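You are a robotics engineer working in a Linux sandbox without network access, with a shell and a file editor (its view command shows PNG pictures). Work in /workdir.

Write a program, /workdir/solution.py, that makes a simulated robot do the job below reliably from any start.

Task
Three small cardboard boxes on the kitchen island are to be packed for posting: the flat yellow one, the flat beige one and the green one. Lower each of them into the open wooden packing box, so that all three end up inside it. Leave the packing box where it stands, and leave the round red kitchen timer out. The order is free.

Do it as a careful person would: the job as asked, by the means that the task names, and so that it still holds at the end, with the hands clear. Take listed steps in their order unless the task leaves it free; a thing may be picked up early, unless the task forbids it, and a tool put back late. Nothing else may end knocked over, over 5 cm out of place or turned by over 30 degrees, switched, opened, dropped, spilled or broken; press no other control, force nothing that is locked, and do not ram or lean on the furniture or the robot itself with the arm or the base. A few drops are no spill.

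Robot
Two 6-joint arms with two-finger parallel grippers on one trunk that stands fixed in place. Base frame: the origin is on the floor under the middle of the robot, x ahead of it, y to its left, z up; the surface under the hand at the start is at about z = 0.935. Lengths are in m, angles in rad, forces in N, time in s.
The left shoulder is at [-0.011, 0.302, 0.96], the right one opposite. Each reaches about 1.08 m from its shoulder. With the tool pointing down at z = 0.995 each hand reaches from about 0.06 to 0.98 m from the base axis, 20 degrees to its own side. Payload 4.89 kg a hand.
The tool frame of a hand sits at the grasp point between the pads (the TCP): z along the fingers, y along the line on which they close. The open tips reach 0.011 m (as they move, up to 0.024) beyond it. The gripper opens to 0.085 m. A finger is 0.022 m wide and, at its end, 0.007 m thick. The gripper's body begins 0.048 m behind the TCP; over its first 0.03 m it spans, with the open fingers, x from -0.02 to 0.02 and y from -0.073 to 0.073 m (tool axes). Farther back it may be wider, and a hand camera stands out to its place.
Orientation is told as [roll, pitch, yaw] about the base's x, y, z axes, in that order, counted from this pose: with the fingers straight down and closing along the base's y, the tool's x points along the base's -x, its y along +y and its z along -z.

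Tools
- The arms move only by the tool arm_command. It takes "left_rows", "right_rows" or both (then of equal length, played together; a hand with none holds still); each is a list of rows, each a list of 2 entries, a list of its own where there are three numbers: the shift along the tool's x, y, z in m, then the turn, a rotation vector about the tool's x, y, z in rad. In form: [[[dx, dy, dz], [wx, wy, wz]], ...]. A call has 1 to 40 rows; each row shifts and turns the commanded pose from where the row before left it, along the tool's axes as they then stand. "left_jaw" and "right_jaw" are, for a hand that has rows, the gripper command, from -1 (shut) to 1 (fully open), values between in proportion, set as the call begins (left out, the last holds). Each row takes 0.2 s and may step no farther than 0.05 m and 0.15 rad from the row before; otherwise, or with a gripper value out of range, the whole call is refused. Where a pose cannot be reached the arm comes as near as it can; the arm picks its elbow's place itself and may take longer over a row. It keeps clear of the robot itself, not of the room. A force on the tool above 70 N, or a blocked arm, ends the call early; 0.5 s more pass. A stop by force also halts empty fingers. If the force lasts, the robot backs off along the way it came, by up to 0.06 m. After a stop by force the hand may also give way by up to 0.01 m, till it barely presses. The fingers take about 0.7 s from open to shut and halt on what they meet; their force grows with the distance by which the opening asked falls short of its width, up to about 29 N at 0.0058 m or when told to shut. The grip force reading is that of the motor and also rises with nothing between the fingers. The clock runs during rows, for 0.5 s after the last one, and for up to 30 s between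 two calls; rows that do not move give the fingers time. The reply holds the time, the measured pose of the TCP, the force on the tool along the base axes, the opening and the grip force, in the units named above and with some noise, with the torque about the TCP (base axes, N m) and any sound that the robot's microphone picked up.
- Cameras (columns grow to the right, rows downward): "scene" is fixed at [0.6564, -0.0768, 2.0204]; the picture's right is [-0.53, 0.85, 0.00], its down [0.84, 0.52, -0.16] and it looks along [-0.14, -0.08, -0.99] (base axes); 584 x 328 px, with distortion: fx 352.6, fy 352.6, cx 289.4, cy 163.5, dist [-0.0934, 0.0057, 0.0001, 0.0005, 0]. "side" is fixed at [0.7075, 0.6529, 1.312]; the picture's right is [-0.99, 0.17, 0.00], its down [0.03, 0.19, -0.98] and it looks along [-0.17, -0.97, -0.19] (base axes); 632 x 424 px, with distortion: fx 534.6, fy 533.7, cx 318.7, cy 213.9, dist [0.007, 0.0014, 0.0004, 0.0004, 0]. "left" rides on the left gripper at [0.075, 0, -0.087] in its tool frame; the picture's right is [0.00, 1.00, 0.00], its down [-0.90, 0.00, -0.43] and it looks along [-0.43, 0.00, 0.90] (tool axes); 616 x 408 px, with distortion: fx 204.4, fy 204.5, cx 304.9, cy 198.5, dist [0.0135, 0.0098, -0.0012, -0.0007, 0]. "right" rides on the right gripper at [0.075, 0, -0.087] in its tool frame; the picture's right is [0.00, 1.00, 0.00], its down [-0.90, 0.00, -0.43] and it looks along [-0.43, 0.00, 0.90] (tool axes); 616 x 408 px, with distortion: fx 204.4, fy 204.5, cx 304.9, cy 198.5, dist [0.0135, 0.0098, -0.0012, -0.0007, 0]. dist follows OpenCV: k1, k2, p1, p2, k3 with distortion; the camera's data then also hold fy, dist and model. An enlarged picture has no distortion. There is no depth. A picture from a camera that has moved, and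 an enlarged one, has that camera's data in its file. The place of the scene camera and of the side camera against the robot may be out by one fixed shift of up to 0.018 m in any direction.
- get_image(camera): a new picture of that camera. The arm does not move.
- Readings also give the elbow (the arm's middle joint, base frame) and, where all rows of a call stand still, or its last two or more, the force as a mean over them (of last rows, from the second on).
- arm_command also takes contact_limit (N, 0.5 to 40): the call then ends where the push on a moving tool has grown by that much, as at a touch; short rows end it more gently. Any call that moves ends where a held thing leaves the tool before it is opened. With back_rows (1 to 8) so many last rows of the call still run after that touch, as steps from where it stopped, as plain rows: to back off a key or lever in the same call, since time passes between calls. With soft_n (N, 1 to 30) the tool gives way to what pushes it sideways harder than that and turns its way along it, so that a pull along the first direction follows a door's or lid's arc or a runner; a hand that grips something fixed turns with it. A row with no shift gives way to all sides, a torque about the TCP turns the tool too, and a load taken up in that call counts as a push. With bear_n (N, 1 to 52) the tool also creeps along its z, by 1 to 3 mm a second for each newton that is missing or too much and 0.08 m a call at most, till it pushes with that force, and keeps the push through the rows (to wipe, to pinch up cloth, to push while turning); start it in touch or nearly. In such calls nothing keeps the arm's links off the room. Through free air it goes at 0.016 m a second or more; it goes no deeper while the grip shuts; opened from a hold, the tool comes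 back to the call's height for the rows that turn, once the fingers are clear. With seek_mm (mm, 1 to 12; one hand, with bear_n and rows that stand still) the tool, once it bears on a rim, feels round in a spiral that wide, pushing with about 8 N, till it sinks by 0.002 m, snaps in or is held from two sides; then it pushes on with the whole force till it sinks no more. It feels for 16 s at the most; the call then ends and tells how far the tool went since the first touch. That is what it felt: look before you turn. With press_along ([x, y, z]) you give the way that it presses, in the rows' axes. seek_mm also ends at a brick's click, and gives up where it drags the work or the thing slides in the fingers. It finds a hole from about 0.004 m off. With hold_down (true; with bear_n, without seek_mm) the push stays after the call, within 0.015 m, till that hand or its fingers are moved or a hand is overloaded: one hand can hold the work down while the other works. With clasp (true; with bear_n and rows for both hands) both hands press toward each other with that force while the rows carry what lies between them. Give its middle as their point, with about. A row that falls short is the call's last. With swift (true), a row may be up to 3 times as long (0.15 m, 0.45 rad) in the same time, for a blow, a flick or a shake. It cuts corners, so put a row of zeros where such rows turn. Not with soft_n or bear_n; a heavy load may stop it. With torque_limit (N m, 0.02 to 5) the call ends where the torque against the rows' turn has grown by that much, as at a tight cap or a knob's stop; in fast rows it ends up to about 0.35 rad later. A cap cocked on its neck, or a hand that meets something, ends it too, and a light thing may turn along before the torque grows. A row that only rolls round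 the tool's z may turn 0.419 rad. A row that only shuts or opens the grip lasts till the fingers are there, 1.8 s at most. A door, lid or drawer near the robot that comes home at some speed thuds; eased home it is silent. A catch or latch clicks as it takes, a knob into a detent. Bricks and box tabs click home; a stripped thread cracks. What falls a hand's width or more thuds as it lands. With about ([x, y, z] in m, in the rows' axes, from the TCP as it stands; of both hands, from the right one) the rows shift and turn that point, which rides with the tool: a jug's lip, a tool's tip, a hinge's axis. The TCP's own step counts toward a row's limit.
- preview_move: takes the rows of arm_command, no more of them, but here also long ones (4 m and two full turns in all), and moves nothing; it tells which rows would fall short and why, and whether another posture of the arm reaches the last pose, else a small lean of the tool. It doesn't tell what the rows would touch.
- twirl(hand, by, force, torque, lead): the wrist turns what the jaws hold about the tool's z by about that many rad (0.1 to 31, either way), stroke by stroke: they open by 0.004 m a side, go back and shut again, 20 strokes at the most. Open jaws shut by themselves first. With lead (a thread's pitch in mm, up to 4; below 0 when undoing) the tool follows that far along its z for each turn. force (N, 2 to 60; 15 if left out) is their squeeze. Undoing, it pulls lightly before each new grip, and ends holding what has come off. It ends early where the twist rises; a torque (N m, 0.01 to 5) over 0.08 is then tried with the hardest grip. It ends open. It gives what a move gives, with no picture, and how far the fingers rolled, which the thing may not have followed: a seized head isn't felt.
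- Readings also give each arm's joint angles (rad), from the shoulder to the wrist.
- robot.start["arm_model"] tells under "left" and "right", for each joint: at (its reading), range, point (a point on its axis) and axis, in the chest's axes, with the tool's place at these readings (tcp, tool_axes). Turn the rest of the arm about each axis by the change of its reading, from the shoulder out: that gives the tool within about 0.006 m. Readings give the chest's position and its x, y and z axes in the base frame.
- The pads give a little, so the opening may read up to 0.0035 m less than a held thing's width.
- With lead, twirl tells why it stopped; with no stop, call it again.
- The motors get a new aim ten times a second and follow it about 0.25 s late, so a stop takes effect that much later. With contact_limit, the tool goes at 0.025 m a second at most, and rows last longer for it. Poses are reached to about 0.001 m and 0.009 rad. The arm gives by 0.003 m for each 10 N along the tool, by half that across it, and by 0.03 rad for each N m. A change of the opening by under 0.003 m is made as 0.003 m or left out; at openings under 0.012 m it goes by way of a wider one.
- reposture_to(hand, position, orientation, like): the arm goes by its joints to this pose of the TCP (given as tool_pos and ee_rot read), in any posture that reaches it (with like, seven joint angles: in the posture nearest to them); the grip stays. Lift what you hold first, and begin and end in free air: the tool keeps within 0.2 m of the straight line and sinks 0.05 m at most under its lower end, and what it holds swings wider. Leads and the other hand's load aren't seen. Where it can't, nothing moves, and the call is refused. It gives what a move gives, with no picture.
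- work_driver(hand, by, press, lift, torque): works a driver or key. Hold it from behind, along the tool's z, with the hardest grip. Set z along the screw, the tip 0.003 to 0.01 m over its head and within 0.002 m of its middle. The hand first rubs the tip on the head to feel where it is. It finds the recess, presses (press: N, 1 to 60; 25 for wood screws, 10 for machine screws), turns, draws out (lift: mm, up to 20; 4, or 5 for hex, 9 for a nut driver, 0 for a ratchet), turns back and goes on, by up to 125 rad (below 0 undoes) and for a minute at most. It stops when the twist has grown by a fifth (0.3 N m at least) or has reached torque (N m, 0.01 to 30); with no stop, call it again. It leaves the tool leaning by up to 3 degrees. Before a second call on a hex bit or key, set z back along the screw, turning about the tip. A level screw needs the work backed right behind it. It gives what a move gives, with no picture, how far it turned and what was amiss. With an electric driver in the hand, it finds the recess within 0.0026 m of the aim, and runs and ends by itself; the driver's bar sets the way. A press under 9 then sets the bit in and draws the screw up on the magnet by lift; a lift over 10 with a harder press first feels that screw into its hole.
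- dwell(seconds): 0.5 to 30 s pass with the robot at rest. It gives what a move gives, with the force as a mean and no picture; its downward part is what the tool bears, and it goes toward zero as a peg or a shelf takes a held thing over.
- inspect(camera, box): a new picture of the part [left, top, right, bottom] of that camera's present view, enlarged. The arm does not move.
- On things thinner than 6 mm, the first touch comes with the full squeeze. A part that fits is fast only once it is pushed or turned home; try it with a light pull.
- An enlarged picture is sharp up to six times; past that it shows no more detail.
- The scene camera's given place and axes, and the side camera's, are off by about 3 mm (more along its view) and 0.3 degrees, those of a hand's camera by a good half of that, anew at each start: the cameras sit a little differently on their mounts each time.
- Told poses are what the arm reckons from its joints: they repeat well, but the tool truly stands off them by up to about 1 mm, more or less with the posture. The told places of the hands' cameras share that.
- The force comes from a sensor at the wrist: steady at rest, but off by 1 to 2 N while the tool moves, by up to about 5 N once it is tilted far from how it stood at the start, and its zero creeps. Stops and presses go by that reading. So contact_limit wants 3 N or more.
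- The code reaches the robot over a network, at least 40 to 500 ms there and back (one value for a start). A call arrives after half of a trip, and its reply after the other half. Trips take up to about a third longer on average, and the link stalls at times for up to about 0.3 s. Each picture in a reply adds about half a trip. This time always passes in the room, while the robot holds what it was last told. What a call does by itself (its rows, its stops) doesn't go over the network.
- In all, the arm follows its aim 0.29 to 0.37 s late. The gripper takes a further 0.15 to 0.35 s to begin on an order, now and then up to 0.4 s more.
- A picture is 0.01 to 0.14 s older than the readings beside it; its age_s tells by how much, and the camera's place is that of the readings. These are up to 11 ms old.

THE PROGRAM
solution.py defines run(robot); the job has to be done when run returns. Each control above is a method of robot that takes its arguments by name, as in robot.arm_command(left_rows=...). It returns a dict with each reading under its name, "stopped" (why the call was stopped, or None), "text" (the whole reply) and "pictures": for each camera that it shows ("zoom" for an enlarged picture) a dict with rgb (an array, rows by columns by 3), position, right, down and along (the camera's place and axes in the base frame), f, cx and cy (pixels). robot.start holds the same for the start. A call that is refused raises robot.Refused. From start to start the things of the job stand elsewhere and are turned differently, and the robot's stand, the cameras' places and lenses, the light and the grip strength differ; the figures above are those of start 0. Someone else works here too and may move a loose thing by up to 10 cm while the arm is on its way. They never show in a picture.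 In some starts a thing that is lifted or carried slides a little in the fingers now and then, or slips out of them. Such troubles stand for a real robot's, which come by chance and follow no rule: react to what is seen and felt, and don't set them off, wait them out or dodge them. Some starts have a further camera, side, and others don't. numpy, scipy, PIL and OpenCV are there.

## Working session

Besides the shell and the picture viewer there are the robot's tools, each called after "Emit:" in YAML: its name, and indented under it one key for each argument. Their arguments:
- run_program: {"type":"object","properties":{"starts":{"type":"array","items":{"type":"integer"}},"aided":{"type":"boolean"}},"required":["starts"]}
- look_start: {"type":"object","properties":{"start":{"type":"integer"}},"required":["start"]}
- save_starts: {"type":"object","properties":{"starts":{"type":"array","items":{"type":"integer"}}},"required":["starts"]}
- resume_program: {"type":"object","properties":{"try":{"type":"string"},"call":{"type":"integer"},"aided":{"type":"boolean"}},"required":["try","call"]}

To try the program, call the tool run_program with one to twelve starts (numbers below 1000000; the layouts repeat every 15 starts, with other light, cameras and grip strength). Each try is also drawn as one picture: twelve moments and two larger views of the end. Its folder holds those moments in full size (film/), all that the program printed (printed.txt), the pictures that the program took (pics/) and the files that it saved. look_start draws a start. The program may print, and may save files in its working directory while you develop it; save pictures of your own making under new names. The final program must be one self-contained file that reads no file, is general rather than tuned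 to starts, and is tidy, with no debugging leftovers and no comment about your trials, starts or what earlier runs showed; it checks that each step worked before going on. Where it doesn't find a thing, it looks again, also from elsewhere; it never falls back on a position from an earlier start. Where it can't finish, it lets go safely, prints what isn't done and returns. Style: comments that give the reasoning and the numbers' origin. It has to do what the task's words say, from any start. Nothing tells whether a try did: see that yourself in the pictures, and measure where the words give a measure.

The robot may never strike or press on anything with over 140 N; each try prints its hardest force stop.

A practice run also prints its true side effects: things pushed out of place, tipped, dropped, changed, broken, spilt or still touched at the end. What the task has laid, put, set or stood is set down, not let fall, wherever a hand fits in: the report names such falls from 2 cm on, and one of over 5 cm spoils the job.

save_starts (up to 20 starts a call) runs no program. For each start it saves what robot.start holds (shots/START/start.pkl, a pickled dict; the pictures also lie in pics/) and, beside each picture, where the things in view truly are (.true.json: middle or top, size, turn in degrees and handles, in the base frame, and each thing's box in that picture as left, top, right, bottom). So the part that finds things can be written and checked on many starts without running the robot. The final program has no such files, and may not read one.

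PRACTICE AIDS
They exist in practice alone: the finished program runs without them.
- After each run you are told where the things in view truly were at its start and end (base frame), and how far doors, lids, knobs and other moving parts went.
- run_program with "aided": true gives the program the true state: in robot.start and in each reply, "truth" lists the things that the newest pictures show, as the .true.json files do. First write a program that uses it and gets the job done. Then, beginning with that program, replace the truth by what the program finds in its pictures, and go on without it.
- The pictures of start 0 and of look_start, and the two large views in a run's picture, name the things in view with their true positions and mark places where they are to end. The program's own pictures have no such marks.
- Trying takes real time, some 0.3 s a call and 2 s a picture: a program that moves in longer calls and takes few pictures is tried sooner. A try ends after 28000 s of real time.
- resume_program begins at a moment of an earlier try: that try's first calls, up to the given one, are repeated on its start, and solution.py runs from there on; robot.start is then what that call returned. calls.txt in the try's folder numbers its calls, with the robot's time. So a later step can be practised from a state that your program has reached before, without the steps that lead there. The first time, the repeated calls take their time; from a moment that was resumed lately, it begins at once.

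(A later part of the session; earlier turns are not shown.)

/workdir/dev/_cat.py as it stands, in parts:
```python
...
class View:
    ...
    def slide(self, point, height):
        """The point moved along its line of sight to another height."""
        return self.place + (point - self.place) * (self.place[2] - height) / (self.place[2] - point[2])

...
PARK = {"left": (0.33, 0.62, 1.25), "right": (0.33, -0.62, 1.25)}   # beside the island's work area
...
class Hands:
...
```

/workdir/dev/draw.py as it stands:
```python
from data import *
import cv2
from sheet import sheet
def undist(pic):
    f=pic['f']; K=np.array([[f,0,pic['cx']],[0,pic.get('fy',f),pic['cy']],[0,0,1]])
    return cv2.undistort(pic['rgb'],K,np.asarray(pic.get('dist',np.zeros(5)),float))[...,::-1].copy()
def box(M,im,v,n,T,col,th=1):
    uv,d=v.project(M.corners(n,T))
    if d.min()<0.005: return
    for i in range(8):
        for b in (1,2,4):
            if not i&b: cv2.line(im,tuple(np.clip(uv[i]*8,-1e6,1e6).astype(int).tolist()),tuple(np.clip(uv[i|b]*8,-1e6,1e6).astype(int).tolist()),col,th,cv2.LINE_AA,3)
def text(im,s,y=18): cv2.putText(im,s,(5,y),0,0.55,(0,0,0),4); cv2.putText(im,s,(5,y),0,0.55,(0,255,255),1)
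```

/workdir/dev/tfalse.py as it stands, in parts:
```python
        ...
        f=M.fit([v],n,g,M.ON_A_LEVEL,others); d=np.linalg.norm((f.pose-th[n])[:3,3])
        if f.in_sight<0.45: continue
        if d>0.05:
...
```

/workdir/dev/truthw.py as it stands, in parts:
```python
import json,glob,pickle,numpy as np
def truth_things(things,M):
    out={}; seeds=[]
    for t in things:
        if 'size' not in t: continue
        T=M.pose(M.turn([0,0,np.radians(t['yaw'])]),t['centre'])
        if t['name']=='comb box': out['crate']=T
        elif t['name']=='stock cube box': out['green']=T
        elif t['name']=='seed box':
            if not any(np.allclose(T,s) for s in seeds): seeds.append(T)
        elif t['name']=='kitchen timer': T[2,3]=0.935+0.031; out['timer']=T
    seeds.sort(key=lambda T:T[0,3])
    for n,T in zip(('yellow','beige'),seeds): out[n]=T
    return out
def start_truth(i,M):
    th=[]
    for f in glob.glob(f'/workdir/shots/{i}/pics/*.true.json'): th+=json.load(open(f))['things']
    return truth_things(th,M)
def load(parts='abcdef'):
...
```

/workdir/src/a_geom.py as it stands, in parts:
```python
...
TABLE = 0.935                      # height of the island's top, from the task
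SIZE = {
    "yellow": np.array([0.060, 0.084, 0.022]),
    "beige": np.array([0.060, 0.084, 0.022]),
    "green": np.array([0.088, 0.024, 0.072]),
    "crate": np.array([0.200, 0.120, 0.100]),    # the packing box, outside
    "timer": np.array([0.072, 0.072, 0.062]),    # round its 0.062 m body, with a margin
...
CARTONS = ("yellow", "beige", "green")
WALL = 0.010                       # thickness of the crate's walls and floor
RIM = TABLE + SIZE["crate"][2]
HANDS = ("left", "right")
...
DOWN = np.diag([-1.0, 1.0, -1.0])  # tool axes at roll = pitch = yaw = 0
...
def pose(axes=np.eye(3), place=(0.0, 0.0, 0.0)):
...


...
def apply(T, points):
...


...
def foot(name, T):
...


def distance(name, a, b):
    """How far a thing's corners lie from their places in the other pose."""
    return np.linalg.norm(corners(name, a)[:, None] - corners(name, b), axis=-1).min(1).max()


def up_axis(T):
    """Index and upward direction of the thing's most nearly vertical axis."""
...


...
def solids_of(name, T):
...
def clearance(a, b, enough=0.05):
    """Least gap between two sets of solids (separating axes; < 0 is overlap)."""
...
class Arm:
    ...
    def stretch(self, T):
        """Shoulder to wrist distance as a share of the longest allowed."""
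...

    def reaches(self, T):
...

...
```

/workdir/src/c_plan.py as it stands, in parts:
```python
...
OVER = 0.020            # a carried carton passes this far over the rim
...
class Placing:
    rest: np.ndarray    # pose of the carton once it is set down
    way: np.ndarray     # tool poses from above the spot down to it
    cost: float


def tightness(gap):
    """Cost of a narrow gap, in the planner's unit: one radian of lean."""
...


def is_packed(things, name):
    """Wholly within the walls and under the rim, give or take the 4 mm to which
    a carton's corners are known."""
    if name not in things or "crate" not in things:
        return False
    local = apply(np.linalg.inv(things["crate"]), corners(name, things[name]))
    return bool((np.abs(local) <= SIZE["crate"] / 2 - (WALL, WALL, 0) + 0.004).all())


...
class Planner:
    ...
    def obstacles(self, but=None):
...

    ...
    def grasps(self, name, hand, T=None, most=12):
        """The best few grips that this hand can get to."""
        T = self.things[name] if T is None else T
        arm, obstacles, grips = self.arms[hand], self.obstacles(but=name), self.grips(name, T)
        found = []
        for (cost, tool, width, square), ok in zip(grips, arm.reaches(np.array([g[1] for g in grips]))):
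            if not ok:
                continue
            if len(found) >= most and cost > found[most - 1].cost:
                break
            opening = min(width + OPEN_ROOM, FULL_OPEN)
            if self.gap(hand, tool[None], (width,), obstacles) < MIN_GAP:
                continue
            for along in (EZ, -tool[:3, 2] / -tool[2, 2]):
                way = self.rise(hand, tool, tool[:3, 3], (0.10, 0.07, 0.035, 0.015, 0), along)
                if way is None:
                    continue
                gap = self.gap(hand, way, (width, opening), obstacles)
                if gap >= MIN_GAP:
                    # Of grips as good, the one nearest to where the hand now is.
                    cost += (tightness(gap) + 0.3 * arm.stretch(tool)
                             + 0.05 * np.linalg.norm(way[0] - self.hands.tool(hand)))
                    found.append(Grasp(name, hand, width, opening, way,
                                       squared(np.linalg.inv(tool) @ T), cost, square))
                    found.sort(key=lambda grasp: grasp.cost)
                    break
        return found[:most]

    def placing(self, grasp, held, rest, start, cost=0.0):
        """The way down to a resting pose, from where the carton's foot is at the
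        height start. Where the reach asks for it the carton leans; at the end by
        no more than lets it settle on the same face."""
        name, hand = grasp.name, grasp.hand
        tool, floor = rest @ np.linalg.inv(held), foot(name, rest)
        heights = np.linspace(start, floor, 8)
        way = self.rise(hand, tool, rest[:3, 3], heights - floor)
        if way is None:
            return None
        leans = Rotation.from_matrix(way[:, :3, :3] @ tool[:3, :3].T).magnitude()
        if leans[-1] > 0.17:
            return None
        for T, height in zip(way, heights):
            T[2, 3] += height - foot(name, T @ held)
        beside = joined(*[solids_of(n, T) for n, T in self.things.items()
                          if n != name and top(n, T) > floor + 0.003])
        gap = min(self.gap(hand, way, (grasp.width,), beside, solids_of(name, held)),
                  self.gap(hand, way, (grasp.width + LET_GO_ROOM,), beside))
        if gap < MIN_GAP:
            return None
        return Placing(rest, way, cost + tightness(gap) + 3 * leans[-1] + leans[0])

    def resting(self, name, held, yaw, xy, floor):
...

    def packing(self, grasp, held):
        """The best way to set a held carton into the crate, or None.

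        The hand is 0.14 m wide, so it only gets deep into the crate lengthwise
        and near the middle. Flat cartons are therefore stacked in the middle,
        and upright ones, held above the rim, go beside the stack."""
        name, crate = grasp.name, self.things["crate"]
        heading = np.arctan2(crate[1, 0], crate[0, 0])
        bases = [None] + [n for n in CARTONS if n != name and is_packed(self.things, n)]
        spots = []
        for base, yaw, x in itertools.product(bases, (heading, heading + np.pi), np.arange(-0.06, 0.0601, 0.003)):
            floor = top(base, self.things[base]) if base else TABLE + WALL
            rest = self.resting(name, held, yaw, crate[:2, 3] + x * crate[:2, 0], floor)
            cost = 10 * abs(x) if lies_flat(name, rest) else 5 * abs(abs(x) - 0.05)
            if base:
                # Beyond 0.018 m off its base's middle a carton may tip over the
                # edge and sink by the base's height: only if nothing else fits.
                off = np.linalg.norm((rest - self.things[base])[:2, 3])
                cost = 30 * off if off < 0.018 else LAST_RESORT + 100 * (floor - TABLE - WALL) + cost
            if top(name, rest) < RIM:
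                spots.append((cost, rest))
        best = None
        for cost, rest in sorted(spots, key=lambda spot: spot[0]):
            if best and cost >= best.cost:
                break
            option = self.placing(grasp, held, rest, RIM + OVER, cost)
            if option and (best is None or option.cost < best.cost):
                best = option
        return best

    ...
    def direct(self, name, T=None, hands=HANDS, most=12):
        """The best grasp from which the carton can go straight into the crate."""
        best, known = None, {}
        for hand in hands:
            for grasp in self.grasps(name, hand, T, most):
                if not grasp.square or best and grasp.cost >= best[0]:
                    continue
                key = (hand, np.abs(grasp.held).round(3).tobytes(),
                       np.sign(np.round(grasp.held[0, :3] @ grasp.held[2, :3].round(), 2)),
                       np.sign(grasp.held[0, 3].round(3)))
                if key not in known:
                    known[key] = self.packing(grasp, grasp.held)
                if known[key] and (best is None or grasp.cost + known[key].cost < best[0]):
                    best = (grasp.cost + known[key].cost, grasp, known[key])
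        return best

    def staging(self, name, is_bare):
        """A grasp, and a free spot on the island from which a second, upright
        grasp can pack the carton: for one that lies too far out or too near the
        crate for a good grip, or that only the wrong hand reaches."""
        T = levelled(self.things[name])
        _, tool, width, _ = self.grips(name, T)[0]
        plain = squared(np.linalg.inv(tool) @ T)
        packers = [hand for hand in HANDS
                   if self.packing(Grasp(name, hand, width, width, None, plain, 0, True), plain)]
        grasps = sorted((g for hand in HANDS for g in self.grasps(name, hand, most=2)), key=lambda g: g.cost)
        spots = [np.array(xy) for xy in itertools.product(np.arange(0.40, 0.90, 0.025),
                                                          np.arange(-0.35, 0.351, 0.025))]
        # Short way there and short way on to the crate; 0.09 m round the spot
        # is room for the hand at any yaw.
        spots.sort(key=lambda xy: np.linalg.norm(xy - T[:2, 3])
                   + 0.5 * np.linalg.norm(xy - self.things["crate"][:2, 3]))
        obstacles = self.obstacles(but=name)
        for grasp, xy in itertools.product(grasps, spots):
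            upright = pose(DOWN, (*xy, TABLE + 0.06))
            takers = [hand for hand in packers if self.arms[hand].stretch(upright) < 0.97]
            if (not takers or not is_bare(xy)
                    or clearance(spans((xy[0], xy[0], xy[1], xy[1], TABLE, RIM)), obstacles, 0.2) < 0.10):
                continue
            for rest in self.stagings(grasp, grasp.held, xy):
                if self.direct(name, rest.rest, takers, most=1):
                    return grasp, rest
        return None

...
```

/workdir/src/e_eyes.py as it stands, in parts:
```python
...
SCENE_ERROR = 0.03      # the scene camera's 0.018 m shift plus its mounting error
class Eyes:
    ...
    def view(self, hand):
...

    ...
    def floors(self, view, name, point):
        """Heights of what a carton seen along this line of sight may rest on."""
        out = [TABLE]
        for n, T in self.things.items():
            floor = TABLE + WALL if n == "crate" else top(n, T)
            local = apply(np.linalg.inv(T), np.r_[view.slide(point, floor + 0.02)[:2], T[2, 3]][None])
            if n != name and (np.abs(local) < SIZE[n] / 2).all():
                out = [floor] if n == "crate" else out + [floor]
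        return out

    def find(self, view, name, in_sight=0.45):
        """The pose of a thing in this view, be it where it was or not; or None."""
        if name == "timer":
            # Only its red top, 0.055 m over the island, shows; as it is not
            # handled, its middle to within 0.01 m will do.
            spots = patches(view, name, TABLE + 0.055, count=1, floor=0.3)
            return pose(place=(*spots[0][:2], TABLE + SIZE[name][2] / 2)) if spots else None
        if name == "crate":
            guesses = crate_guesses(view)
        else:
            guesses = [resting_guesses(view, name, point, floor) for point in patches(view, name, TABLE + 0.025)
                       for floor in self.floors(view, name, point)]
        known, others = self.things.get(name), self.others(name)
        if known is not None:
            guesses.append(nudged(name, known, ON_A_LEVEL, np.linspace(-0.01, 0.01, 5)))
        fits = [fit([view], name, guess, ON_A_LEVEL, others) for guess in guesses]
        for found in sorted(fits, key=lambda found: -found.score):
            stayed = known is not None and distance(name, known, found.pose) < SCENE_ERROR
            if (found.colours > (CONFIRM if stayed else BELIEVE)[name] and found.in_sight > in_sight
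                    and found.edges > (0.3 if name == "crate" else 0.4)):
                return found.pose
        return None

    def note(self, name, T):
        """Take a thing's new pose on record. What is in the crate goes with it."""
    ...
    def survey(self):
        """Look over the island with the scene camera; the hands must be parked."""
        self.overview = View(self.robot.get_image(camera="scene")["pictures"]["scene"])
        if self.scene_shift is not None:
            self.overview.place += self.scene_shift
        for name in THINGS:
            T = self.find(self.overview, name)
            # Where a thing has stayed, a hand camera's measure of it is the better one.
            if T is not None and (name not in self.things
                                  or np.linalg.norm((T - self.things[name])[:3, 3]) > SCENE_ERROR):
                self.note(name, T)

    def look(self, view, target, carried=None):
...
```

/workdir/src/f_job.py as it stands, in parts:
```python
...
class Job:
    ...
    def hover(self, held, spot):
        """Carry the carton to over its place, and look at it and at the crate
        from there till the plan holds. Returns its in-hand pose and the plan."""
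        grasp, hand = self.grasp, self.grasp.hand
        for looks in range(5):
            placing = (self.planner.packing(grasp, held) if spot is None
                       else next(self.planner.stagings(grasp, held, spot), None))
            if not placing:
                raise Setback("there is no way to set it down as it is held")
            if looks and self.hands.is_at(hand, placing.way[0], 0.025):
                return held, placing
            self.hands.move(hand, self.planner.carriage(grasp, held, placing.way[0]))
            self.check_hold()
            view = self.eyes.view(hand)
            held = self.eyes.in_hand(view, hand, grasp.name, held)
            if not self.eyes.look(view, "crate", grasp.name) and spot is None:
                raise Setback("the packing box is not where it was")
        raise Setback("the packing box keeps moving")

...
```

```bash
cd /workdir; python3 - <<'E'
s=open('src/a_geom.py').read()
s=s.replace('''def distance(name, a, b):''','''def covers(name, T, point):
    """Whether a point lies straight over or under a thing's middle section."""
    return (np.abs((np.r_[point[:2], T[2, 3]] - T[:3, 3]) @ T[:3, :3]) < SIZE[name] / 2).all()


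def distance(name, a, b):''')
open('src/a_geom.py','w').write(s)
s=open('src/e_eyes.py').read()
s=s.replace('''            local = apply(np.linalg.inv(T), np.r_[view.slide(point, floor + 0.02)[:2], T[2, 3]][None])
            if n != name and (np.abs(local) < SIZE[n] / 2).all():
                out = [floor] if n == "crate" else out + [floor]
''','''            if n != name and covers(n, T, view.slide(point, floor + 0.02)):
                out.append(floor)
''')
s=s.replace('''                    and found.edges > (0.3 if name == "crate" else 0.4)):
                return found.pose
        return None
''','''                    and found.edges > (0.3 if name == "crate" else 0.4) and self.is_possible(name, found.pose)):
                return found.pose
        return None

    def is_possible(self, name, T):
        """A carton neither sticks in the crate's walls nor lies under its floor."""
        crate = self.things.get("crate")
        return name == "crate" or crate is None or (
            clearance(solids_of(name, T), solids_of("crate", crate)) > -0.008
            and not (covers("crate", crate, T[:3, 3]) and foot(name, T) < TABLE + WALL / 2))
''')
s=s.replace('''            # Where a thing has stayed, a hand camera's measure of it is the better one.
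            if T is not None and (name not in self.things
                                  or np.linalg.norm((T - self.things[name])[:3, 3]) > SCENE_ERROR):
                self.note(name, T)
''','''            # The hand cameras see better into the crate, and their measure of a
            # thing that has stayed is the better one.
            if T is None or name in CARTONS and is_over_crate(self.things, T):
                continue
            if name not in self.things or np.linalg.norm((T - self.things[name])[:3, 3]) > SCENE_ERROR:
                self.note(name, T)
''')
s=s.replace('''        crate = self.things.get("crate")
        return name == "crate" or crate is None or (
            clearance(solids_of(name, T), solids_of("crate", crate)) > -0.008
            and not (covers("crate", crate, T[:3, 3]) and foot(name, T) < TABLE + WALL / 2))
''','''        if name == "crate" or "crate" not in self.things:
            return True
        return (clearance(solids_of(name, T), solids_of("crate", self.things["crate"])) > -0.008
                and not (is_over_crate(self.things, T) and foot(name, T) < TABLE + WALL / 2))
''')
open('src/e_eyes.py','w').write(s)
s=open('src/c_plan.py').read()
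s=s.replace('''def is_packed(things, name):''','''def is_over_crate(things, T):
    return "crate" in things and covers("crate", things["crate"], T[:3, 3])


def is_packed(things, name):''')
open('src/c_plan.py','w').write(s)
s=open('dev/tfalse.py').read()
s=s.replace("if f.in_sight<0.45: continue","if f.in_sight<0.45 or not E.is_possible(n,f.pose): continue")
open('dev/tfalse.py','w').write(s)
E
cat > src/0_head.py <<'E'
"""Pack the yellow, the beige and the green carton into the wooden packing box.

The scene camera finds the things roughly, the hand cameras exactly. Each carton
is gripped lightly from above, carried over the packing box (the "crate"),
lowered till it is felt to rest, and seen to lie inside. After any setback the
hand is emptied safely, the carton is looked for again and a new plan is made.
"""
E
cat > dev/logger.py <<'E'


# ---- development wrapper: logs pictures, prints a trace, can let a carton fall on purpose
import pickle, time
LOG=[]; _run=run
FAULTS=globals().get('FAULTS',{})
class Spy:
    def __init__(s,r): s.r=r; s.start=r.start; s.Refused=r.Refused; s.now=r.start; s.truth=r.start.get('truth')
    def get_image(s,camera):
        rep=s.r.get_image(camera=camera); hand=camera if camera in HANDS else None
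        tool=pose(Rotation.from_euler("xyz",s.now[hand+"_ee_rot"]).as_matrix()@DOWN,s.now[hand+"_tool_pos"]) if hand else None
        LOG.append(dict(tag='',cam=camera,pic=rep['pictures'][camera],truth=rep.get('truth'),tool=tool,width=s.now[hand+'_width'] if hand else None,t=s.now['t']))
        return rep
    def arm_command(s,**kw):
        s.now=s.r.arm_command(**kw)
        last=s.now['text'].split('\n')[-1]
        if 'heard' in s.now['text']: print('   ',s.now['t'],[l for l in s.now['text'].split('\n') if 'heard' in l])
        return s.now
def brief(T): 
    k,up=up_axis(T); a=[i for i in range(3) if i!=k][0]
    return '(%.3f %.3f %.3f) yaw %.0f up %d tilt %.0f'%(*T[:3,3],np.degrees(np.arctan2(T[1,a],T[0,a])),k,np.degrees(np.arccos(min(1,up[2]))))
def spy(cls,name,after):
    f=getattr(cls,name)
    def g(self,*a,**k):
        out=f(self,*a,**k); after(self,out,*a,**k); return out
    setattr(cls,name,g)
def _looked(self,out,view,target,carried=None):
    LOG[-1].update(tag='look '+target,belief=dict(self.things),seen=out,carried=carried)
    if not out or VERBOSE: print('    look',len(LOG)-1,target,brief(self.things[target]) if out else 'NOT SEEN')
def _surveyed(self,out):
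    LOG[-1].update(tag='survey',belief=dict(self.things))
    if len(LOG)==1 and len(self.things)<5: print('    survey',list(self.things))
def _held(self,out,view,hand,name,held):
    LOG[-1].update(tag='held '+name,belief=dict(self.things))
    d=(out-held)[:3,3]
    if abs(d).max()>0.0045 or distance(name,out,held)>0.007: print('    in hand',len(LOG)-1,name,(d*1000).round(),'%.0f'%(distance(name,out,held)*1000))
def _put(self,out,held,spot):
    print('  put',self.hands.now['t'],'spot' if spot is not None else '',[n[0]+str((np.linalg.inv(self.things['crate'])@self.things[n])[:3,3].round(3)*1000) for n in CARTONS if is_packed(self.things,n)][-1:])
VERBOSE=globals().get('VERBOSE',False)
spy(Eyes,'look',_looked); spy(Eyes,'survey',_surveyed); spy(Eyes,'in_hand',_held)
if VERBOSE: spy(Job,'put',_put)
def run(robot):
    LOG.clear(); s=Spy(robot); t0=time.process_time()
    try: _run(s)
    finally:
        print('t',s.now['t'],'pics',len(LOG),'cpu %.0f'%(time.process_time()-t0)); pickle.dump(LOG,open('log.pkl','wb'))
E
cat > build.sh <<'E'
#!/bin/bash
# build.sh [extra dev files]: assembles solution.py
cd /workdir; cat src/0_head.py src/[a-f]_*.py "$@" > solution.py; python3 -c "import ast;ast.parse(open('/workdir/solution.py').read())"; wc -l solution.py
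E
chmod +x build.sh; echo "VERBOSE=True" > dev/verbose.py; ./build.sh dev/verbose.py dev/logger.py; python3 -m pyflakes solution.py 2>&1 | head; cd dev; python3 tfalse.py beige
```

```text
1293 solution.py
python3.13: No module named pyflakes
008_start6 28 e0.72 c0.55 s0.62 up[0. 0. 1.]
009_start11 5 e0.56 c0.71 s0.62 up[1. 0. 0.]
008_start7 35 e0.55 c0.70 s0.59 up[0. 1. 0.]
009_start14 0 e0.52 c0.70 s0.74 up[1. 0. 0.]
008_start7 36 e0.49 c0.72 s0.59 up[0. 1. 0.]
008_start7 6 e0.47 c0.73 s0.62 up[0. 1. 0.]
008_start2 29 e0.50 c0.69 s0.55 up[0. 1. 0.]
008_start2 6 e0.47 c0.71 s0.62 up[0. 1. 0.]
008_start7 34 e0.57 c0.55 s0.59 up[0. 1. 0.]
008_start2 6 e0.45 c0.64 s0.62 up[0. 1. 0.]
008_start7 19 e0.28 c0.81 s0.62 up[0. 1. 0.]
008_start5 27 e0.42 c0.67 s0.60 up[ 0.  0. -1.]
[[0.43 0.34 0.46]
 [0.45 0.65 0.5 ]
 [0.54 0.78 0.65]
 [0.61 0.92 0.94]]
```

Emit:
run_program:
  starts: [100,101]

```text
start 100: the program ran to its end; ended at 135 s after 51 calls; force stops 0; side effects: none; picture: runs/010_start100/film.png
truly, at the start (base frame, m): seed box middle [0.553, -0.189, 0.946], turned 164.0 degrees; comb box middle [0.62, 0.045, 0.985], turned 34.0 degrees; seed box middle [0.821, -0.371, 0.946], turned 157.0 degrees; stock cube box middle [0.654, 0.413, 0.971], turned 138.0 degrees
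truly, at the end (base frame, m): seed box middle [0.617, 0.045, 0.956], turned 33.0 degrees; comb box middle [0.62, 0.045, 0.985], turned 34.0 degrees; seed box middle [0.615, 0.044, 0.978], turned -147.0 degrees; stock cube box middle [0.662, 0.074, 0.981], turned 124.0 degrees
truly, parts that move: island upper left drawer slides from 0 (shut) to 440 (open) mm: 0 at the start, 0 to 0 on the way, 0 at the end; dial turns from 0 (shut) to 355 (open) degrees: 0 at the start, 0 to 0 on the way, 0 at the end; island upper right drawer slides from 0 (shut) to 440 (open) mm: 0 at the start, 0 to 0 on the way, 0 at the end
    look 1 yellow (0.556 -0.188 0.946) yaw 164 up 2 tilt 0
    look 2 yellow (0.556 -0.188 0.946) yaw 164 up 2 tilt 0
    look 4 crate (0.618 0.045 0.985) yaw 33 up 2 tilt 0
    look 5 yellow (0.614 0.044 0.956) yaw 33 up 2 tilt 0
  put 47.8  ['y[ -3.   1. -29.]']
    look 6 beige (0.818 -0.370 0.946) yaw 158 up 2 tilt 0
    look 7 beige (0.818 -0.370 0.946) yaw 157 up 2 tilt 0
    look 9 crate (0.618 0.045 0.985) yaw 33 up 2 tilt 0
    look 10 beige (0.612 0.043 0.978) yaw 33 up 2 tilt 0
  put 84.3  ['b[-5.  1. -7.]']
    look 11 green (0.653 0.413 0.971) yaw 137 up 2 tilt 0
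    look 12 green (0.653 0.413 0.971) yaw 137 up 2 tilt 0
    look 14 crate (0.620 0.046 0.985) yaw 33 up 2 tilt 0
    look 15 green (0.662 0.074 0.981) yaw 123 up 2 tilt 0
  put 129.7  ['g[51.  0. -4.]']
All three boxes are inside the packing box.
t 134.8 pics 17 cpu 23

start 101: the program ran to its end; ended at 249 s after 75 calls; force stops 0; side effects: none; picture: runs/010_start101/film.png
truly, at the start (base frame, m): seed box middle [0.474, 0.153, 0.946], turned 148.0 degrees; comb box middle [0.866, 0.077, 0.985], turned -8.0 degrees; seed box middle [0.975, -0.063, 0.946], turned 149.0 degrees; stock cube box middle [0.559, 0.395, 0.971], turned 64.0 degrees
truly, at the end (base frame, m): seed box middle [0.863, 0.075, 0.956], turned 172.0 degrees; comb box middle [0.866, 0.077, 0.985], turned -8.0 degrees; seed box middle [0.866, 0.077, 0.978], turned 171.0 degrees; stock cube box middle [0.811, 0.084, 0.981], turned 82.0 degrees
truly, parts that move: island upper left drawer slides from 0 (shut) to 440 (open) mm: 0 at the start, 0 to 0 on the way, 0 at the end; dial turns from 0 (shut) to 355 (open) degrees: 0 at the start, 0 to 0 on the way, 0 at the end
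    look 1 yellow (0.474 0.153 0.946) yaw 148 up 2 tilt 0
    look 2 yellow (0.473 0.154 0.946) yaw 148 up 2 tilt 0
    look 4 crate (0.865 0.079 0.985) yaw 172 up 2 tilt 0
    look 5 crate (0.864 0.078 0.985) yaw 172 up 2 tilt 0
    look 6 crate (0.865 0.079 0.985) yaw 172 up 2 tilt 0
    look 7 crate (0.864 0.078 0.985) yaw 172 up 2 tilt 0
    look 8 crate (0.865 0.079 0.985) yaw 172 up 2 tilt 0
yellow box: the packing box keeps moving
    look 9 yellow (0.473 0.153 0.946) yaw 148 up 2 tilt 0
    look 10 yellow (0.473 0.153 0.946) yaw 148 up 2 tilt 0
    look 11 yellow (0.473 0.153 0.946) yaw 148 up 2 tilt 0
    look 13 crate (0.864 0.078 0.985) yaw 172 up 2 tilt 0
    look 14 yellow (0.863 0.075 0.956) yaw 172 up 2 tilt 0
  put 135.2  ['y[  0.   2. -29.]']
    look 15 beige (0.975 -0.064 0.946) yaw 149 up 2 tilt 0
    look 16 beige (0.976 -0.064 0.946) yaw 149 up 2 tilt 0
    look 18 crate (0.866 0.077 0.985) yaw 171 up 2 tilt 0
    look 19 beige (0.867 0.077 0.978) yaw 170 up 2 tilt 0
  put 194.2  ['b[-1.  2. -7.]']
    look 20 green (0.558 0.395 0.971) yaw 64 up 2 tilt 0
    look 21 green (0.558 0.396 0.971) yaw 65 up 2 tilt 0
    look 23 crate (0.865 0.078 0.985) yaw 172 up 2 tilt 0
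    look 24 green (0.810 0.084 0.981) yaw 82 up 2 tilt 0
  put 242.7  ['g[55.  1. -4.]']
All three boxes are inside the packing box.
t 248.5 pics 26 cpu 52
```

```bash
cd /workdir; python3 - <<'E'
import pickle,numpy as np
L=pickle.load(open('runs/010_start101/log.pkl','rb'))
for k,e in enumerate(L[:16]):
    if e['tool'] is not None: T=e['tool']; print(k,e['t'],e['cam'],e['tag'],T[:3,3].round(3),'yaw %.0f'%np.degrees(np.arctan2(T[1,1],T[0,1])),'lean %.0f'%np.degrees(np.arccos(min(1,-T[2,2]))))
E
```

```text
1 12.2 left look yellow [0.462 0.154 1.109] yaw 147 lean 1
2 20.8 left look yellow [0.474 0.153 0.992] yaw 148 lean 0
3 30.8 left held yellow [0.473 0.154 1.058] yaw 148 lean 0
4 38.5 left look crate [0.865 0.078 1.084] yaw -7 lean 7
5 48.4 left look crate [0.863 0.08  1.085] yaw 172 lean 8
6 58.0 left look crate [0.862 0.081 1.086] yaw -8 lean 8
7 67.9 left look crate [0.864 0.08  1.086] yaw 172 lean 8
8 77.4 left look crate [0.863 0.08  1.086] yaw -8 lean 8
9 95.2 left look yellow [0.473 0.154 1.11 ] yaw 148 lean 0
10 99.3 left look yellow [0.473 0.153 1.11 ] yaw 148 lean 0
11 107.5 left look yellow [0.473 0.153 0.992] yaw 148 lean 0
12 116.5 left held yellow [0.473 0.153 1.058] yaw 148 lean 0
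13 121.5 left look crate [0.86  0.078 1.087] yaw 172 lean 7
14 135.2 left look yellow [0.863 0.078 1.11 ] yaw 172 lean 10
15 151.9 right look beige [ 0.978 -0.058  1.11 ] yaw 149 lean 40
```

View /workdir/runs/010_start101/film.png

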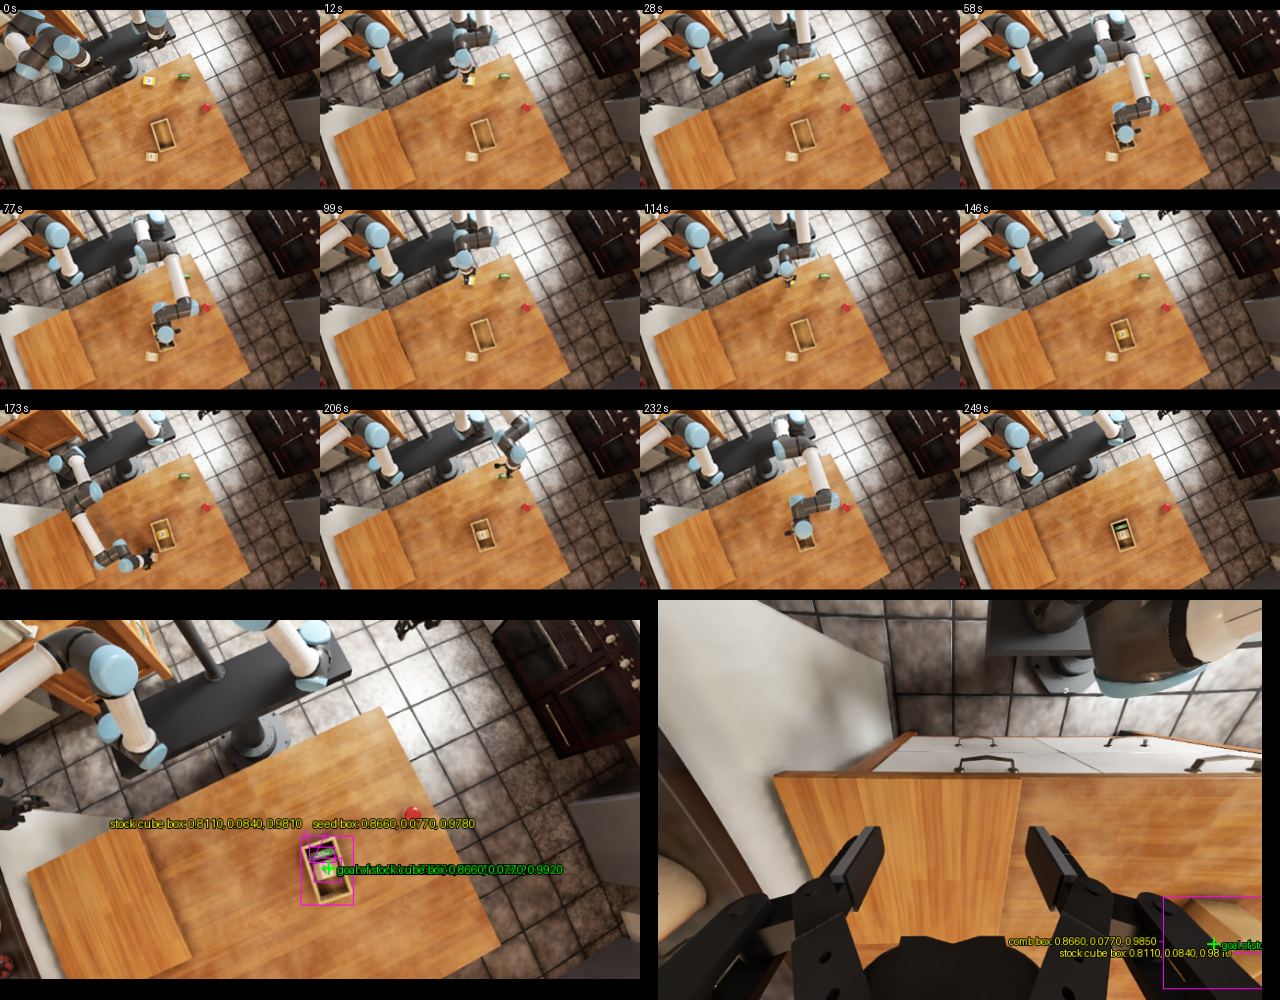

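```bash
cd /workdir; python3 - <<'E'
s=open('src/c_plan.py').read()
s=s.replace('''def is_over_crate(things, T):''','''def detour(way, tool):
    """Cost of getting from a tool pose onto a way. It rises steeply at first, so
    that a millimetre's change in a picture does not make the hand swing round."""
    apart = (np.linalg.norm((way - tool)[:, :3, :3], axis=(1, 2))
             + 10 * np.linalg.norm((way - tool)[:, :2, 3], axis=1)).min()
    return 0.5 * min(apart, 1) + 0.02 * apart


def is_over_crate(things, T):''')
s=s.replace('''                    # Of grips as good, the one nearest to where the hand now is.
                    cost += (tightness(gap) + 0.3 * arm.stretch(tool)
                             + 0.05 * np.linalg.norm(way[0] - self.hands.tool(hand)))
''','''                    cost += tightness(gap) + 0.3 * arm.stretch(tool) + detour(way, self.hands.tool(hand))
''')
s=s.replace('''        return Placing(rest, way, cost + tightness(gap) + 3 * leans[-1] + leans[0])
''','''        cost += tightness(gap) + 3 * leans[-1] + leans[0]
        return Placing(rest, way, cost, cost + detour(way, self.hands.tool(hand)))
''')
s=s.replace('''    way: np.ndarray     # tool poses from above the spot down to it
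    cost: float
''','''    way: np.ndarray     # tool poses from above the spot down to it
    cost: float
    effort: float       # the cost with that of getting there
''')
s=s.replace('''            if best and cost >= best.cost:
                break
            option = self.placing(grasp, held, rest, RIM + OVER, cost)
            if option and (best is None or option.cost < best.cost):
''','''            if best and cost >= best.effort:
                break
            option = self.placing(grasp, held, rest, RIM + OVER, cost)
            if option and (best is None or option.effort < best.effort):
''')
open('src/c_plan.py','w').write(s)
E
cat > dev/tplan.py <<'E'
import sys,time; sys.path.insert(0,'/workdir/dev')
from truthw import *
M=load()
class Fake:
    def __init__(s,start): s.start=start
def hands_for(i):
    s=pickle.load(open(f'/workdir/shots/{i}/start.pkl','rb')); H=M.Hands(Fake(s)); H.now=dict(s)
    for h in M.HANDS: H.now[h+'_tool_pos']=M.PARK[h]; H.now[h+'_ee_rot']=[0,0,0]
    return H
def lean(T): return round(np.degrees(np.arccos(min(1,-T[2,2]))))
if __name__=='__main__':
  for i in range(15):
    H=hands_for(i); th=start_truth(i,M); P=M.Planner(H,th)
    for n in M.CARTONS:
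        t0=time.time(); d=P.direct(n)
        if d:
            c,g,p=d; print(i,n,g.hand,'cost %.2f %.2f'%(g.cost,p.cost),'lean',lean(g.way[-1]),lean(p.way[0]),lean(p.way[-1]),(np.linalg.inv(th['crate'])@p.rest)[:3,3].round(3),'%.1fs'%(time.time()-t0)); th[n]=p.rest
        else:
            print(i,n,'NO DIRECT',[(h,[(round(g.cost,2),lean(g.way[-1]),g.square) for g in P.grasps(n,h,most=1)]) for h in M.HANDS],'%.1fs'%(time.time()-t0))
            th.pop(n)
E
python3 dev/tplan.py
```

```text
0 yellow right cost 0.91 0.03 lean 0 2 0 [ 0.     0.    -0.029] 2.9s
0 beige right cost 0.92 0.03 lean 0 2 0 [ 0.     0.    -0.007] 0.8s
0 green right cost 0.91 0.31 lean 0 0 0 [-0.051  0.    -0.004] 3.8s
1 yellow right cost 1.02 0.00 lean 0 0 0 [-0.     0.    -0.029] 1.6s
1 beige right cost 1.04 0.00 lean 0 0 0 [-0.     0.    -0.007] 0.8s
1 green left cost 0.79 0.31 lean 0 0 0 [-0.051  0.    -0.004] 2.7s
2 yellow right cost 1.38 0.28 lean 8 8 8 [ 0.    -0.    -0.029] 8.7s
2 beige right cost 0.90 0.00 lean 0 0 0 [ 0.    -0.    -0.007] 1.7s
2 green left cost 0.77 0.31 lean 0 0 0 [ 0.051  0.    -0.004] 3.3s
3 yellow right cost 0.97 0.00 lean 0 0 0 [ 0.     0.    -0.029] 1.6s
3 beige NO DIRECT [('left', []), ('right', [(np.float64(2.14), 10, np.False_)])] 0.5s
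3 green left cost 0.85 0.31 lean 0 0 0 [ 0.051  0.    -0.004] 3.2s
4 yellow right cost 0.99 0.05 lean 0 2 0 [ 0.     0.    -0.029] 1.3s
4 beige right cost 1.73 0.00 lean 24 24 24 [ 0.     0.    -0.007] 3.3s
4 green left cost 0.94 0.31 lean 0 0 0 [ 0.051  0.    -0.004] 1.9s
5 yellow right cost 0.86 0.00 lean 0 0 0 [ 0.     0.    -0.029] 1.3s
5 beige right cost 0.99 0.00 lean 0 0 0 [ 0.     0.    -0.007] 5.1s
5 green left cost 0.74 0.31 lean 0 0 0 [ 0.051  0.    -0.004] 2.7s
6 yellow right cost 0.85 0.18 lean 0 7 0 [ 0.     0.    -0.029] 2.9s
6 beige right cost 0.90 0.22 lean 0 7 1 [ 0.     0.    -0.007] 2.3s
6 green right cost 0.90 0.42 lean 0 4 0 [-0.048  0.    -0.004] 4.0s
7 yellow right cost 0.97 0.00 lean 0 0 0 [ 0.    -0.    -0.029] 2.5s
7 beige NO DIRECT [('left', []), ('right', [(np.float64(2.29), 24, np.False_)])] 0.2s
7 green NO DIRECT [('left', [(np.float64(0.9), 0, np.True_)]), ('right', [])] 2.0s
8 yellow right cost 0.82 0.00 lean 0 0 0 [ 0.    -0.    -0.029] 1.2s
8 beige right cost 1.00 0.00 lean 0 0 0 [ 0.    -0.    -0.007] 0.9s
8 green left cost 0.91 0.30 lean 0 0 0 [-0.051  0.    -0.004] 5.5s
9 yellow right cost 0.90 0.00 lean 0 0 0 [ 0.     0.    -0.029] 5.1s
9 beige right cost 1.22 0.00 lean 8 8 8 [ 0.     0.    -0.007] 0.8s
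9 green right cost 1.12 0.31 lean 0 0 0 [-0.051  0.    -0.004] 8.8s
10 yellow right cost 0.93 0.00 lean 0 0 0 [ 0.     0.    -0.029] 1.7s
10 beige right cost 1.02 0.00 lean 0 0 0 [ 0.     0.    -0.007] 1.1s
10 green left cost 0.85 0.31 lean 0 0 0 [ 0.051  0.    -0.004] 3.0s
11 yellow left cost 0.91 0.18 lean 0 7 0 [ 0.     0.    -0.029] 2.2s
11 beige right cost 1.90 0.52 lean 32 34 32 [ 0.     0.    -0.007] 6.1s
11 green left cost 0.82 0.40 lean 0 3 0 [-0.054  0.    -0.004] 2.7s
12 yellow right cost 0.92 0.00 lean 0 0 0 [ 0.    -0.    -0.029] 1.3s
12 beige right cost 0.99 0.00 lean 0 0 0 [ 0.    -0.    -0.007] 5.7s
12 green left cost 0.84 0.31 lean 0 0 0 [-0.051  0.    -0.004] 3.9s
13 yellow right cost 0.95 0.00 lean 0 0 0 [ 0.     0.    -0.029] 1.6s
13 beige right cost 0.95 0.00 lean 0 0 0 [ 0.     0.    -0.007] 1.6s
13 green left cost 0.83 0.32 lean 0 1 0 [ 0.051  0.    -0.004] 2.9s
14 yellow right cost 1.01 0.00 lean 0 0 0 [ 0.    -0.    -0.029] 1.7s
14 beige right cost 0.97 0.00 lean 0 0 0 [ 0.    -0.    -0.007] 1.8s
14 green left cost 0.95 0.31 lean 0 0 0 [ 0.051 -0.    -0.004] 3.7s
```

```bash
cd /workdir; python3 - <<'E'
s=open('src/c_plan.py').read()
a=s.index("def detour("); b=s.index("def is_over_crate")
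s=s[:a]+'''def detour(a, b):
    """Cost of getting from one tool pose to over another. It rises steeply at first,
    so that a millimetre's change in a picture does not make the hand swing round."""
    apart = np.linalg.norm((a - b)[:3, :3]) + 10 * np.linalg.norm((a - b)[:2, 3])
    return 0.3 * min(apart / 2, 1) + 0.02 * apart


'''+s[b:]
s=s.replace('''cost += tightness(gap) + 0.3 * arm.stretch(tool) + detour(way, self.hands.tool(hand))
''','''cost += tightness(gap)
''')
s=s.replace('''        arm, obstacles, grips = self.arms[hand], self.obstacles(but=name), self.grips(name, T)
        found = []
        for (cost, tool, width, square), ok in zip(grips, arm.reaches(np.array([g[1] for g in grips]))):
            if not ok:
                continue
''','''        arm, here, obstacles = self.arms[hand], self.hands.tool(hand), self.obstacles(but=name)
        grips = self.grips(name, T)
        tools = np.array([grip[1] for grip in grips])
        grips = [(cost + 0.3 * stretch + detour(here, tool), tool, width, square)
                 for (cost, tool, width, square), stretch, ok in zip(grips, arm.stretch(tools), arm.reaches(tools))
                 if ok]
        found = []
        for cost, tool, width, square in sorted(grips, key=lambda grip: grip[0]):
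''')
s=s.replace('''        cost += tightness(gap) + 3 * leans[-1] + leans[0]
        return Placing(rest, way, cost, cost + detour(way, self.hands.tool(hand)))
''','''        return Placing(rest, way, cost + tightness(gap) + 3 * leans[-1] + leans[0])
''')
s=s.replace('''    effort: float       # the cost with that of getting there
''','').replace("best.effort","best.cost").replace("option.effort","option.cost")
s=s.replace('''    def packing(self, grasp, held):
        """The best way to set a held carton into the crate, or None.
''','''    def packing(self, grasp, held, tool):
        """The best way to set a held carton into the crate, coming from a tool
        pose; or None.
''')
s=s.replace("                spots.append((cost, rest))","                spots.append((cost + detour(tool, rest @ np.linalg.inv(held)), rest))")
s=s.replace("known[key] = self.packing(grasp, grasp.held)","known[key] = self.packing(grasp, grasp.held, grasp.way[0])")
s=s.replace("plain, 0, True), plain)]","plain, 0, True), plain, tool)]")
s=s.replace("if not grasp.square or best and grasp.cost >= best[0]:","if not grasp.square or best and grasp.cost + 0.3 >= best[0]:     # 0.3: the least detour")
open('src/c_plan.py','w').write(s)
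s=open('src/f_job.py').read()
s=s.replace("self.planner.packing(grasp, held) if","self.planner.packing(grasp, held, self.hands.tool(hand)) if")
open('src/f_job.py','w').write(s)
E
python3 dev/tplan.py; ./build.sh dev/logger.py
```

```text
0 yellow right cost 0.71 0.42 lean 0 2 0 [ 0.     0.    -0.029] 2.4s
0 beige right cost 0.72 0.43 lean 0 2 0 [ 0.     0.    -0.007] 0.2s
0 green right cost 0.71 0.70 lean 0 0 0 [-0.051  0.    -0.004] 4.1s
1 yellow right cost 0.82 0.35 lean 0 0 0 [-0.     0.    -0.029] 0.2s
1 beige right cost 0.84 0.40 lean 0 0 0 [-0.     0.    -0.007] 0.1s
1 green left cost 0.59 0.66 lean 0 0 0 [-0.051  0.    -0.004] 2.6s
2 yellow right cost 1.18 0.64 lean 8 8 8 [ 0.    -0.    -0.029] 7.5s
2 beige right cost 0.70 0.39 lean 0 0 0 [ 0.    -0.    -0.007] 0.2s
2 green left cost 0.57 0.71 lean 0 0 0 [-0.051  0.    -0.004] 2.9s
3 yellow right cost 0.77 0.35 lean 0 0 0 [ 0.     0.    -0.029] 0.2s
3 beige NO DIRECT [('left', []), ('right', [(np.float64(1.94), 10, np.False_)])] 0.2s
3 green left cost 0.65 0.67 lean 0 0 0 [ 0.051  0.    -0.004] 3.7s
4 yellow right cost 0.79 0.44 lean 0 2 0 [ 0.     0.    -0.029] 0.2s
4 beige right cost 1.53 0.42 lean 24 24 24 [ 0.     0.    -0.007] 6.0s
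4 green left cost 0.74 0.69 lean 0 0 0 [ 0.051  0.    -0.004] 3.4s
5 yellow right cost 0.66 0.38 lean 0 0 0 [ 0.     0.    -0.029] 0.1s
5 beige right cost 0.79 0.39 lean 0 0 0 [ 0.     0.    -0.007] 4.5s
5 green left cost 0.54 0.68 lean 0 0 0 [ 0.051  0.    -0.004] 1.8s
6 yellow right cost 0.65 0.60 lean 0 7 0 [ 0.     0.    -0.029] 1.5s
6 beige right cost 0.70 0.61 lean 0 7 1 [ 0.     0.    -0.007] 1.2s
6 green right cost 0.70 0.82 lean 0 4 0 [-0.048  0.    -0.004] 3.3s
7 yellow right cost 0.77 0.36 lean 0 0 0 [ 0.    -0.    -0.029] 1.7s
7 beige NO DIRECT [('left', []), ('right', [(np.float64(2.09), 24, np.False_)])] 0.2s
7 green NO DIRECT [('left', [(np.float64(0.7), 0, np.True_)]), ('right', [])] 1.6s
8 yellow right cost 0.62 0.43 lean 0 0 0 [ 0.    -0.    -0.029] 0.1s
8 beige right cost 0.80 0.40 lean 0 0 0 [ 0.    -0.    -0.007] 0.1s
8 green left cost 0.71 0.65 lean 0 0 0 [-0.051  0.    -0.004] 5.1s
9 yellow right cost 0.70 0.38 lean 0 0 0 [ 0.     0.    -0.029] 4.6s
9 beige right cost 1.02 0.38 lean 8 8 8 [ 0.     0.    -0.007] 0.2s
9 green right cost 0.92 0.63 lean 0 0 0 [ 0.051  0.    -0.004] 8.5s
10 yellow right cost 0.73 0.37 lean 0 0 0 [ 0.     0.    -0.029] 0.2s
10 beige right cost 0.82 0.42 lean 0 0 0 [ 0.     0.    -0.007] 0.1s
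10 green left cost 0.65 0.68 lean 0 0 0 [ 0.051  0.    -0.004] 2.7s
11 yellow left cost 0.71 0.57 lean 0 7 0 [ 0.     0.    -0.029] 1.1s
11 beige right cost 1.70 0.86 lean 32 34 32 [ 0.     0.    -0.007] 6.0s
11 green left cost 0.62 0.79 lean 0 3 0 [-0.054  0.    -0.004] 2.2s
12 yellow right cost 0.72 0.38 lean 0 0 0 [ 0.    -0.    -0.029] 0.1s
12 beige right cost 0.79 0.39 lean 0 0 0 [ 0.    -0.    -0.007] 5.3s
12 green left cost 0.64 0.67 lean 0 0 0 [-0.051  0.    -0.004] 3.6s
13 yellow right cost 0.75 0.39 lean 0 0 0 [ 0.     0.    -0.029] 0.1s
13 beige right cost 0.75 0.39 lean 0 0 0 [ 0.     0.    -0.007] 0.2s
13 green left cost 0.63 0.72 lean 0 1 0 [ 0.051  0.    -0.004] 2.2s
14 yellow right cost 0.81 0.37 lean 0 0 0 [ 0.    -0.    -0.029] 0.1s
14 beige right cost 0.77 0.40 lean 0 0 0 [ 0.    -0.    -0.007] 0.2s
14 green left cost 0.75 0.67 lean 0 0 0 [-0.051 -0.    -0.004] 3.3s
1301 solution.py
```

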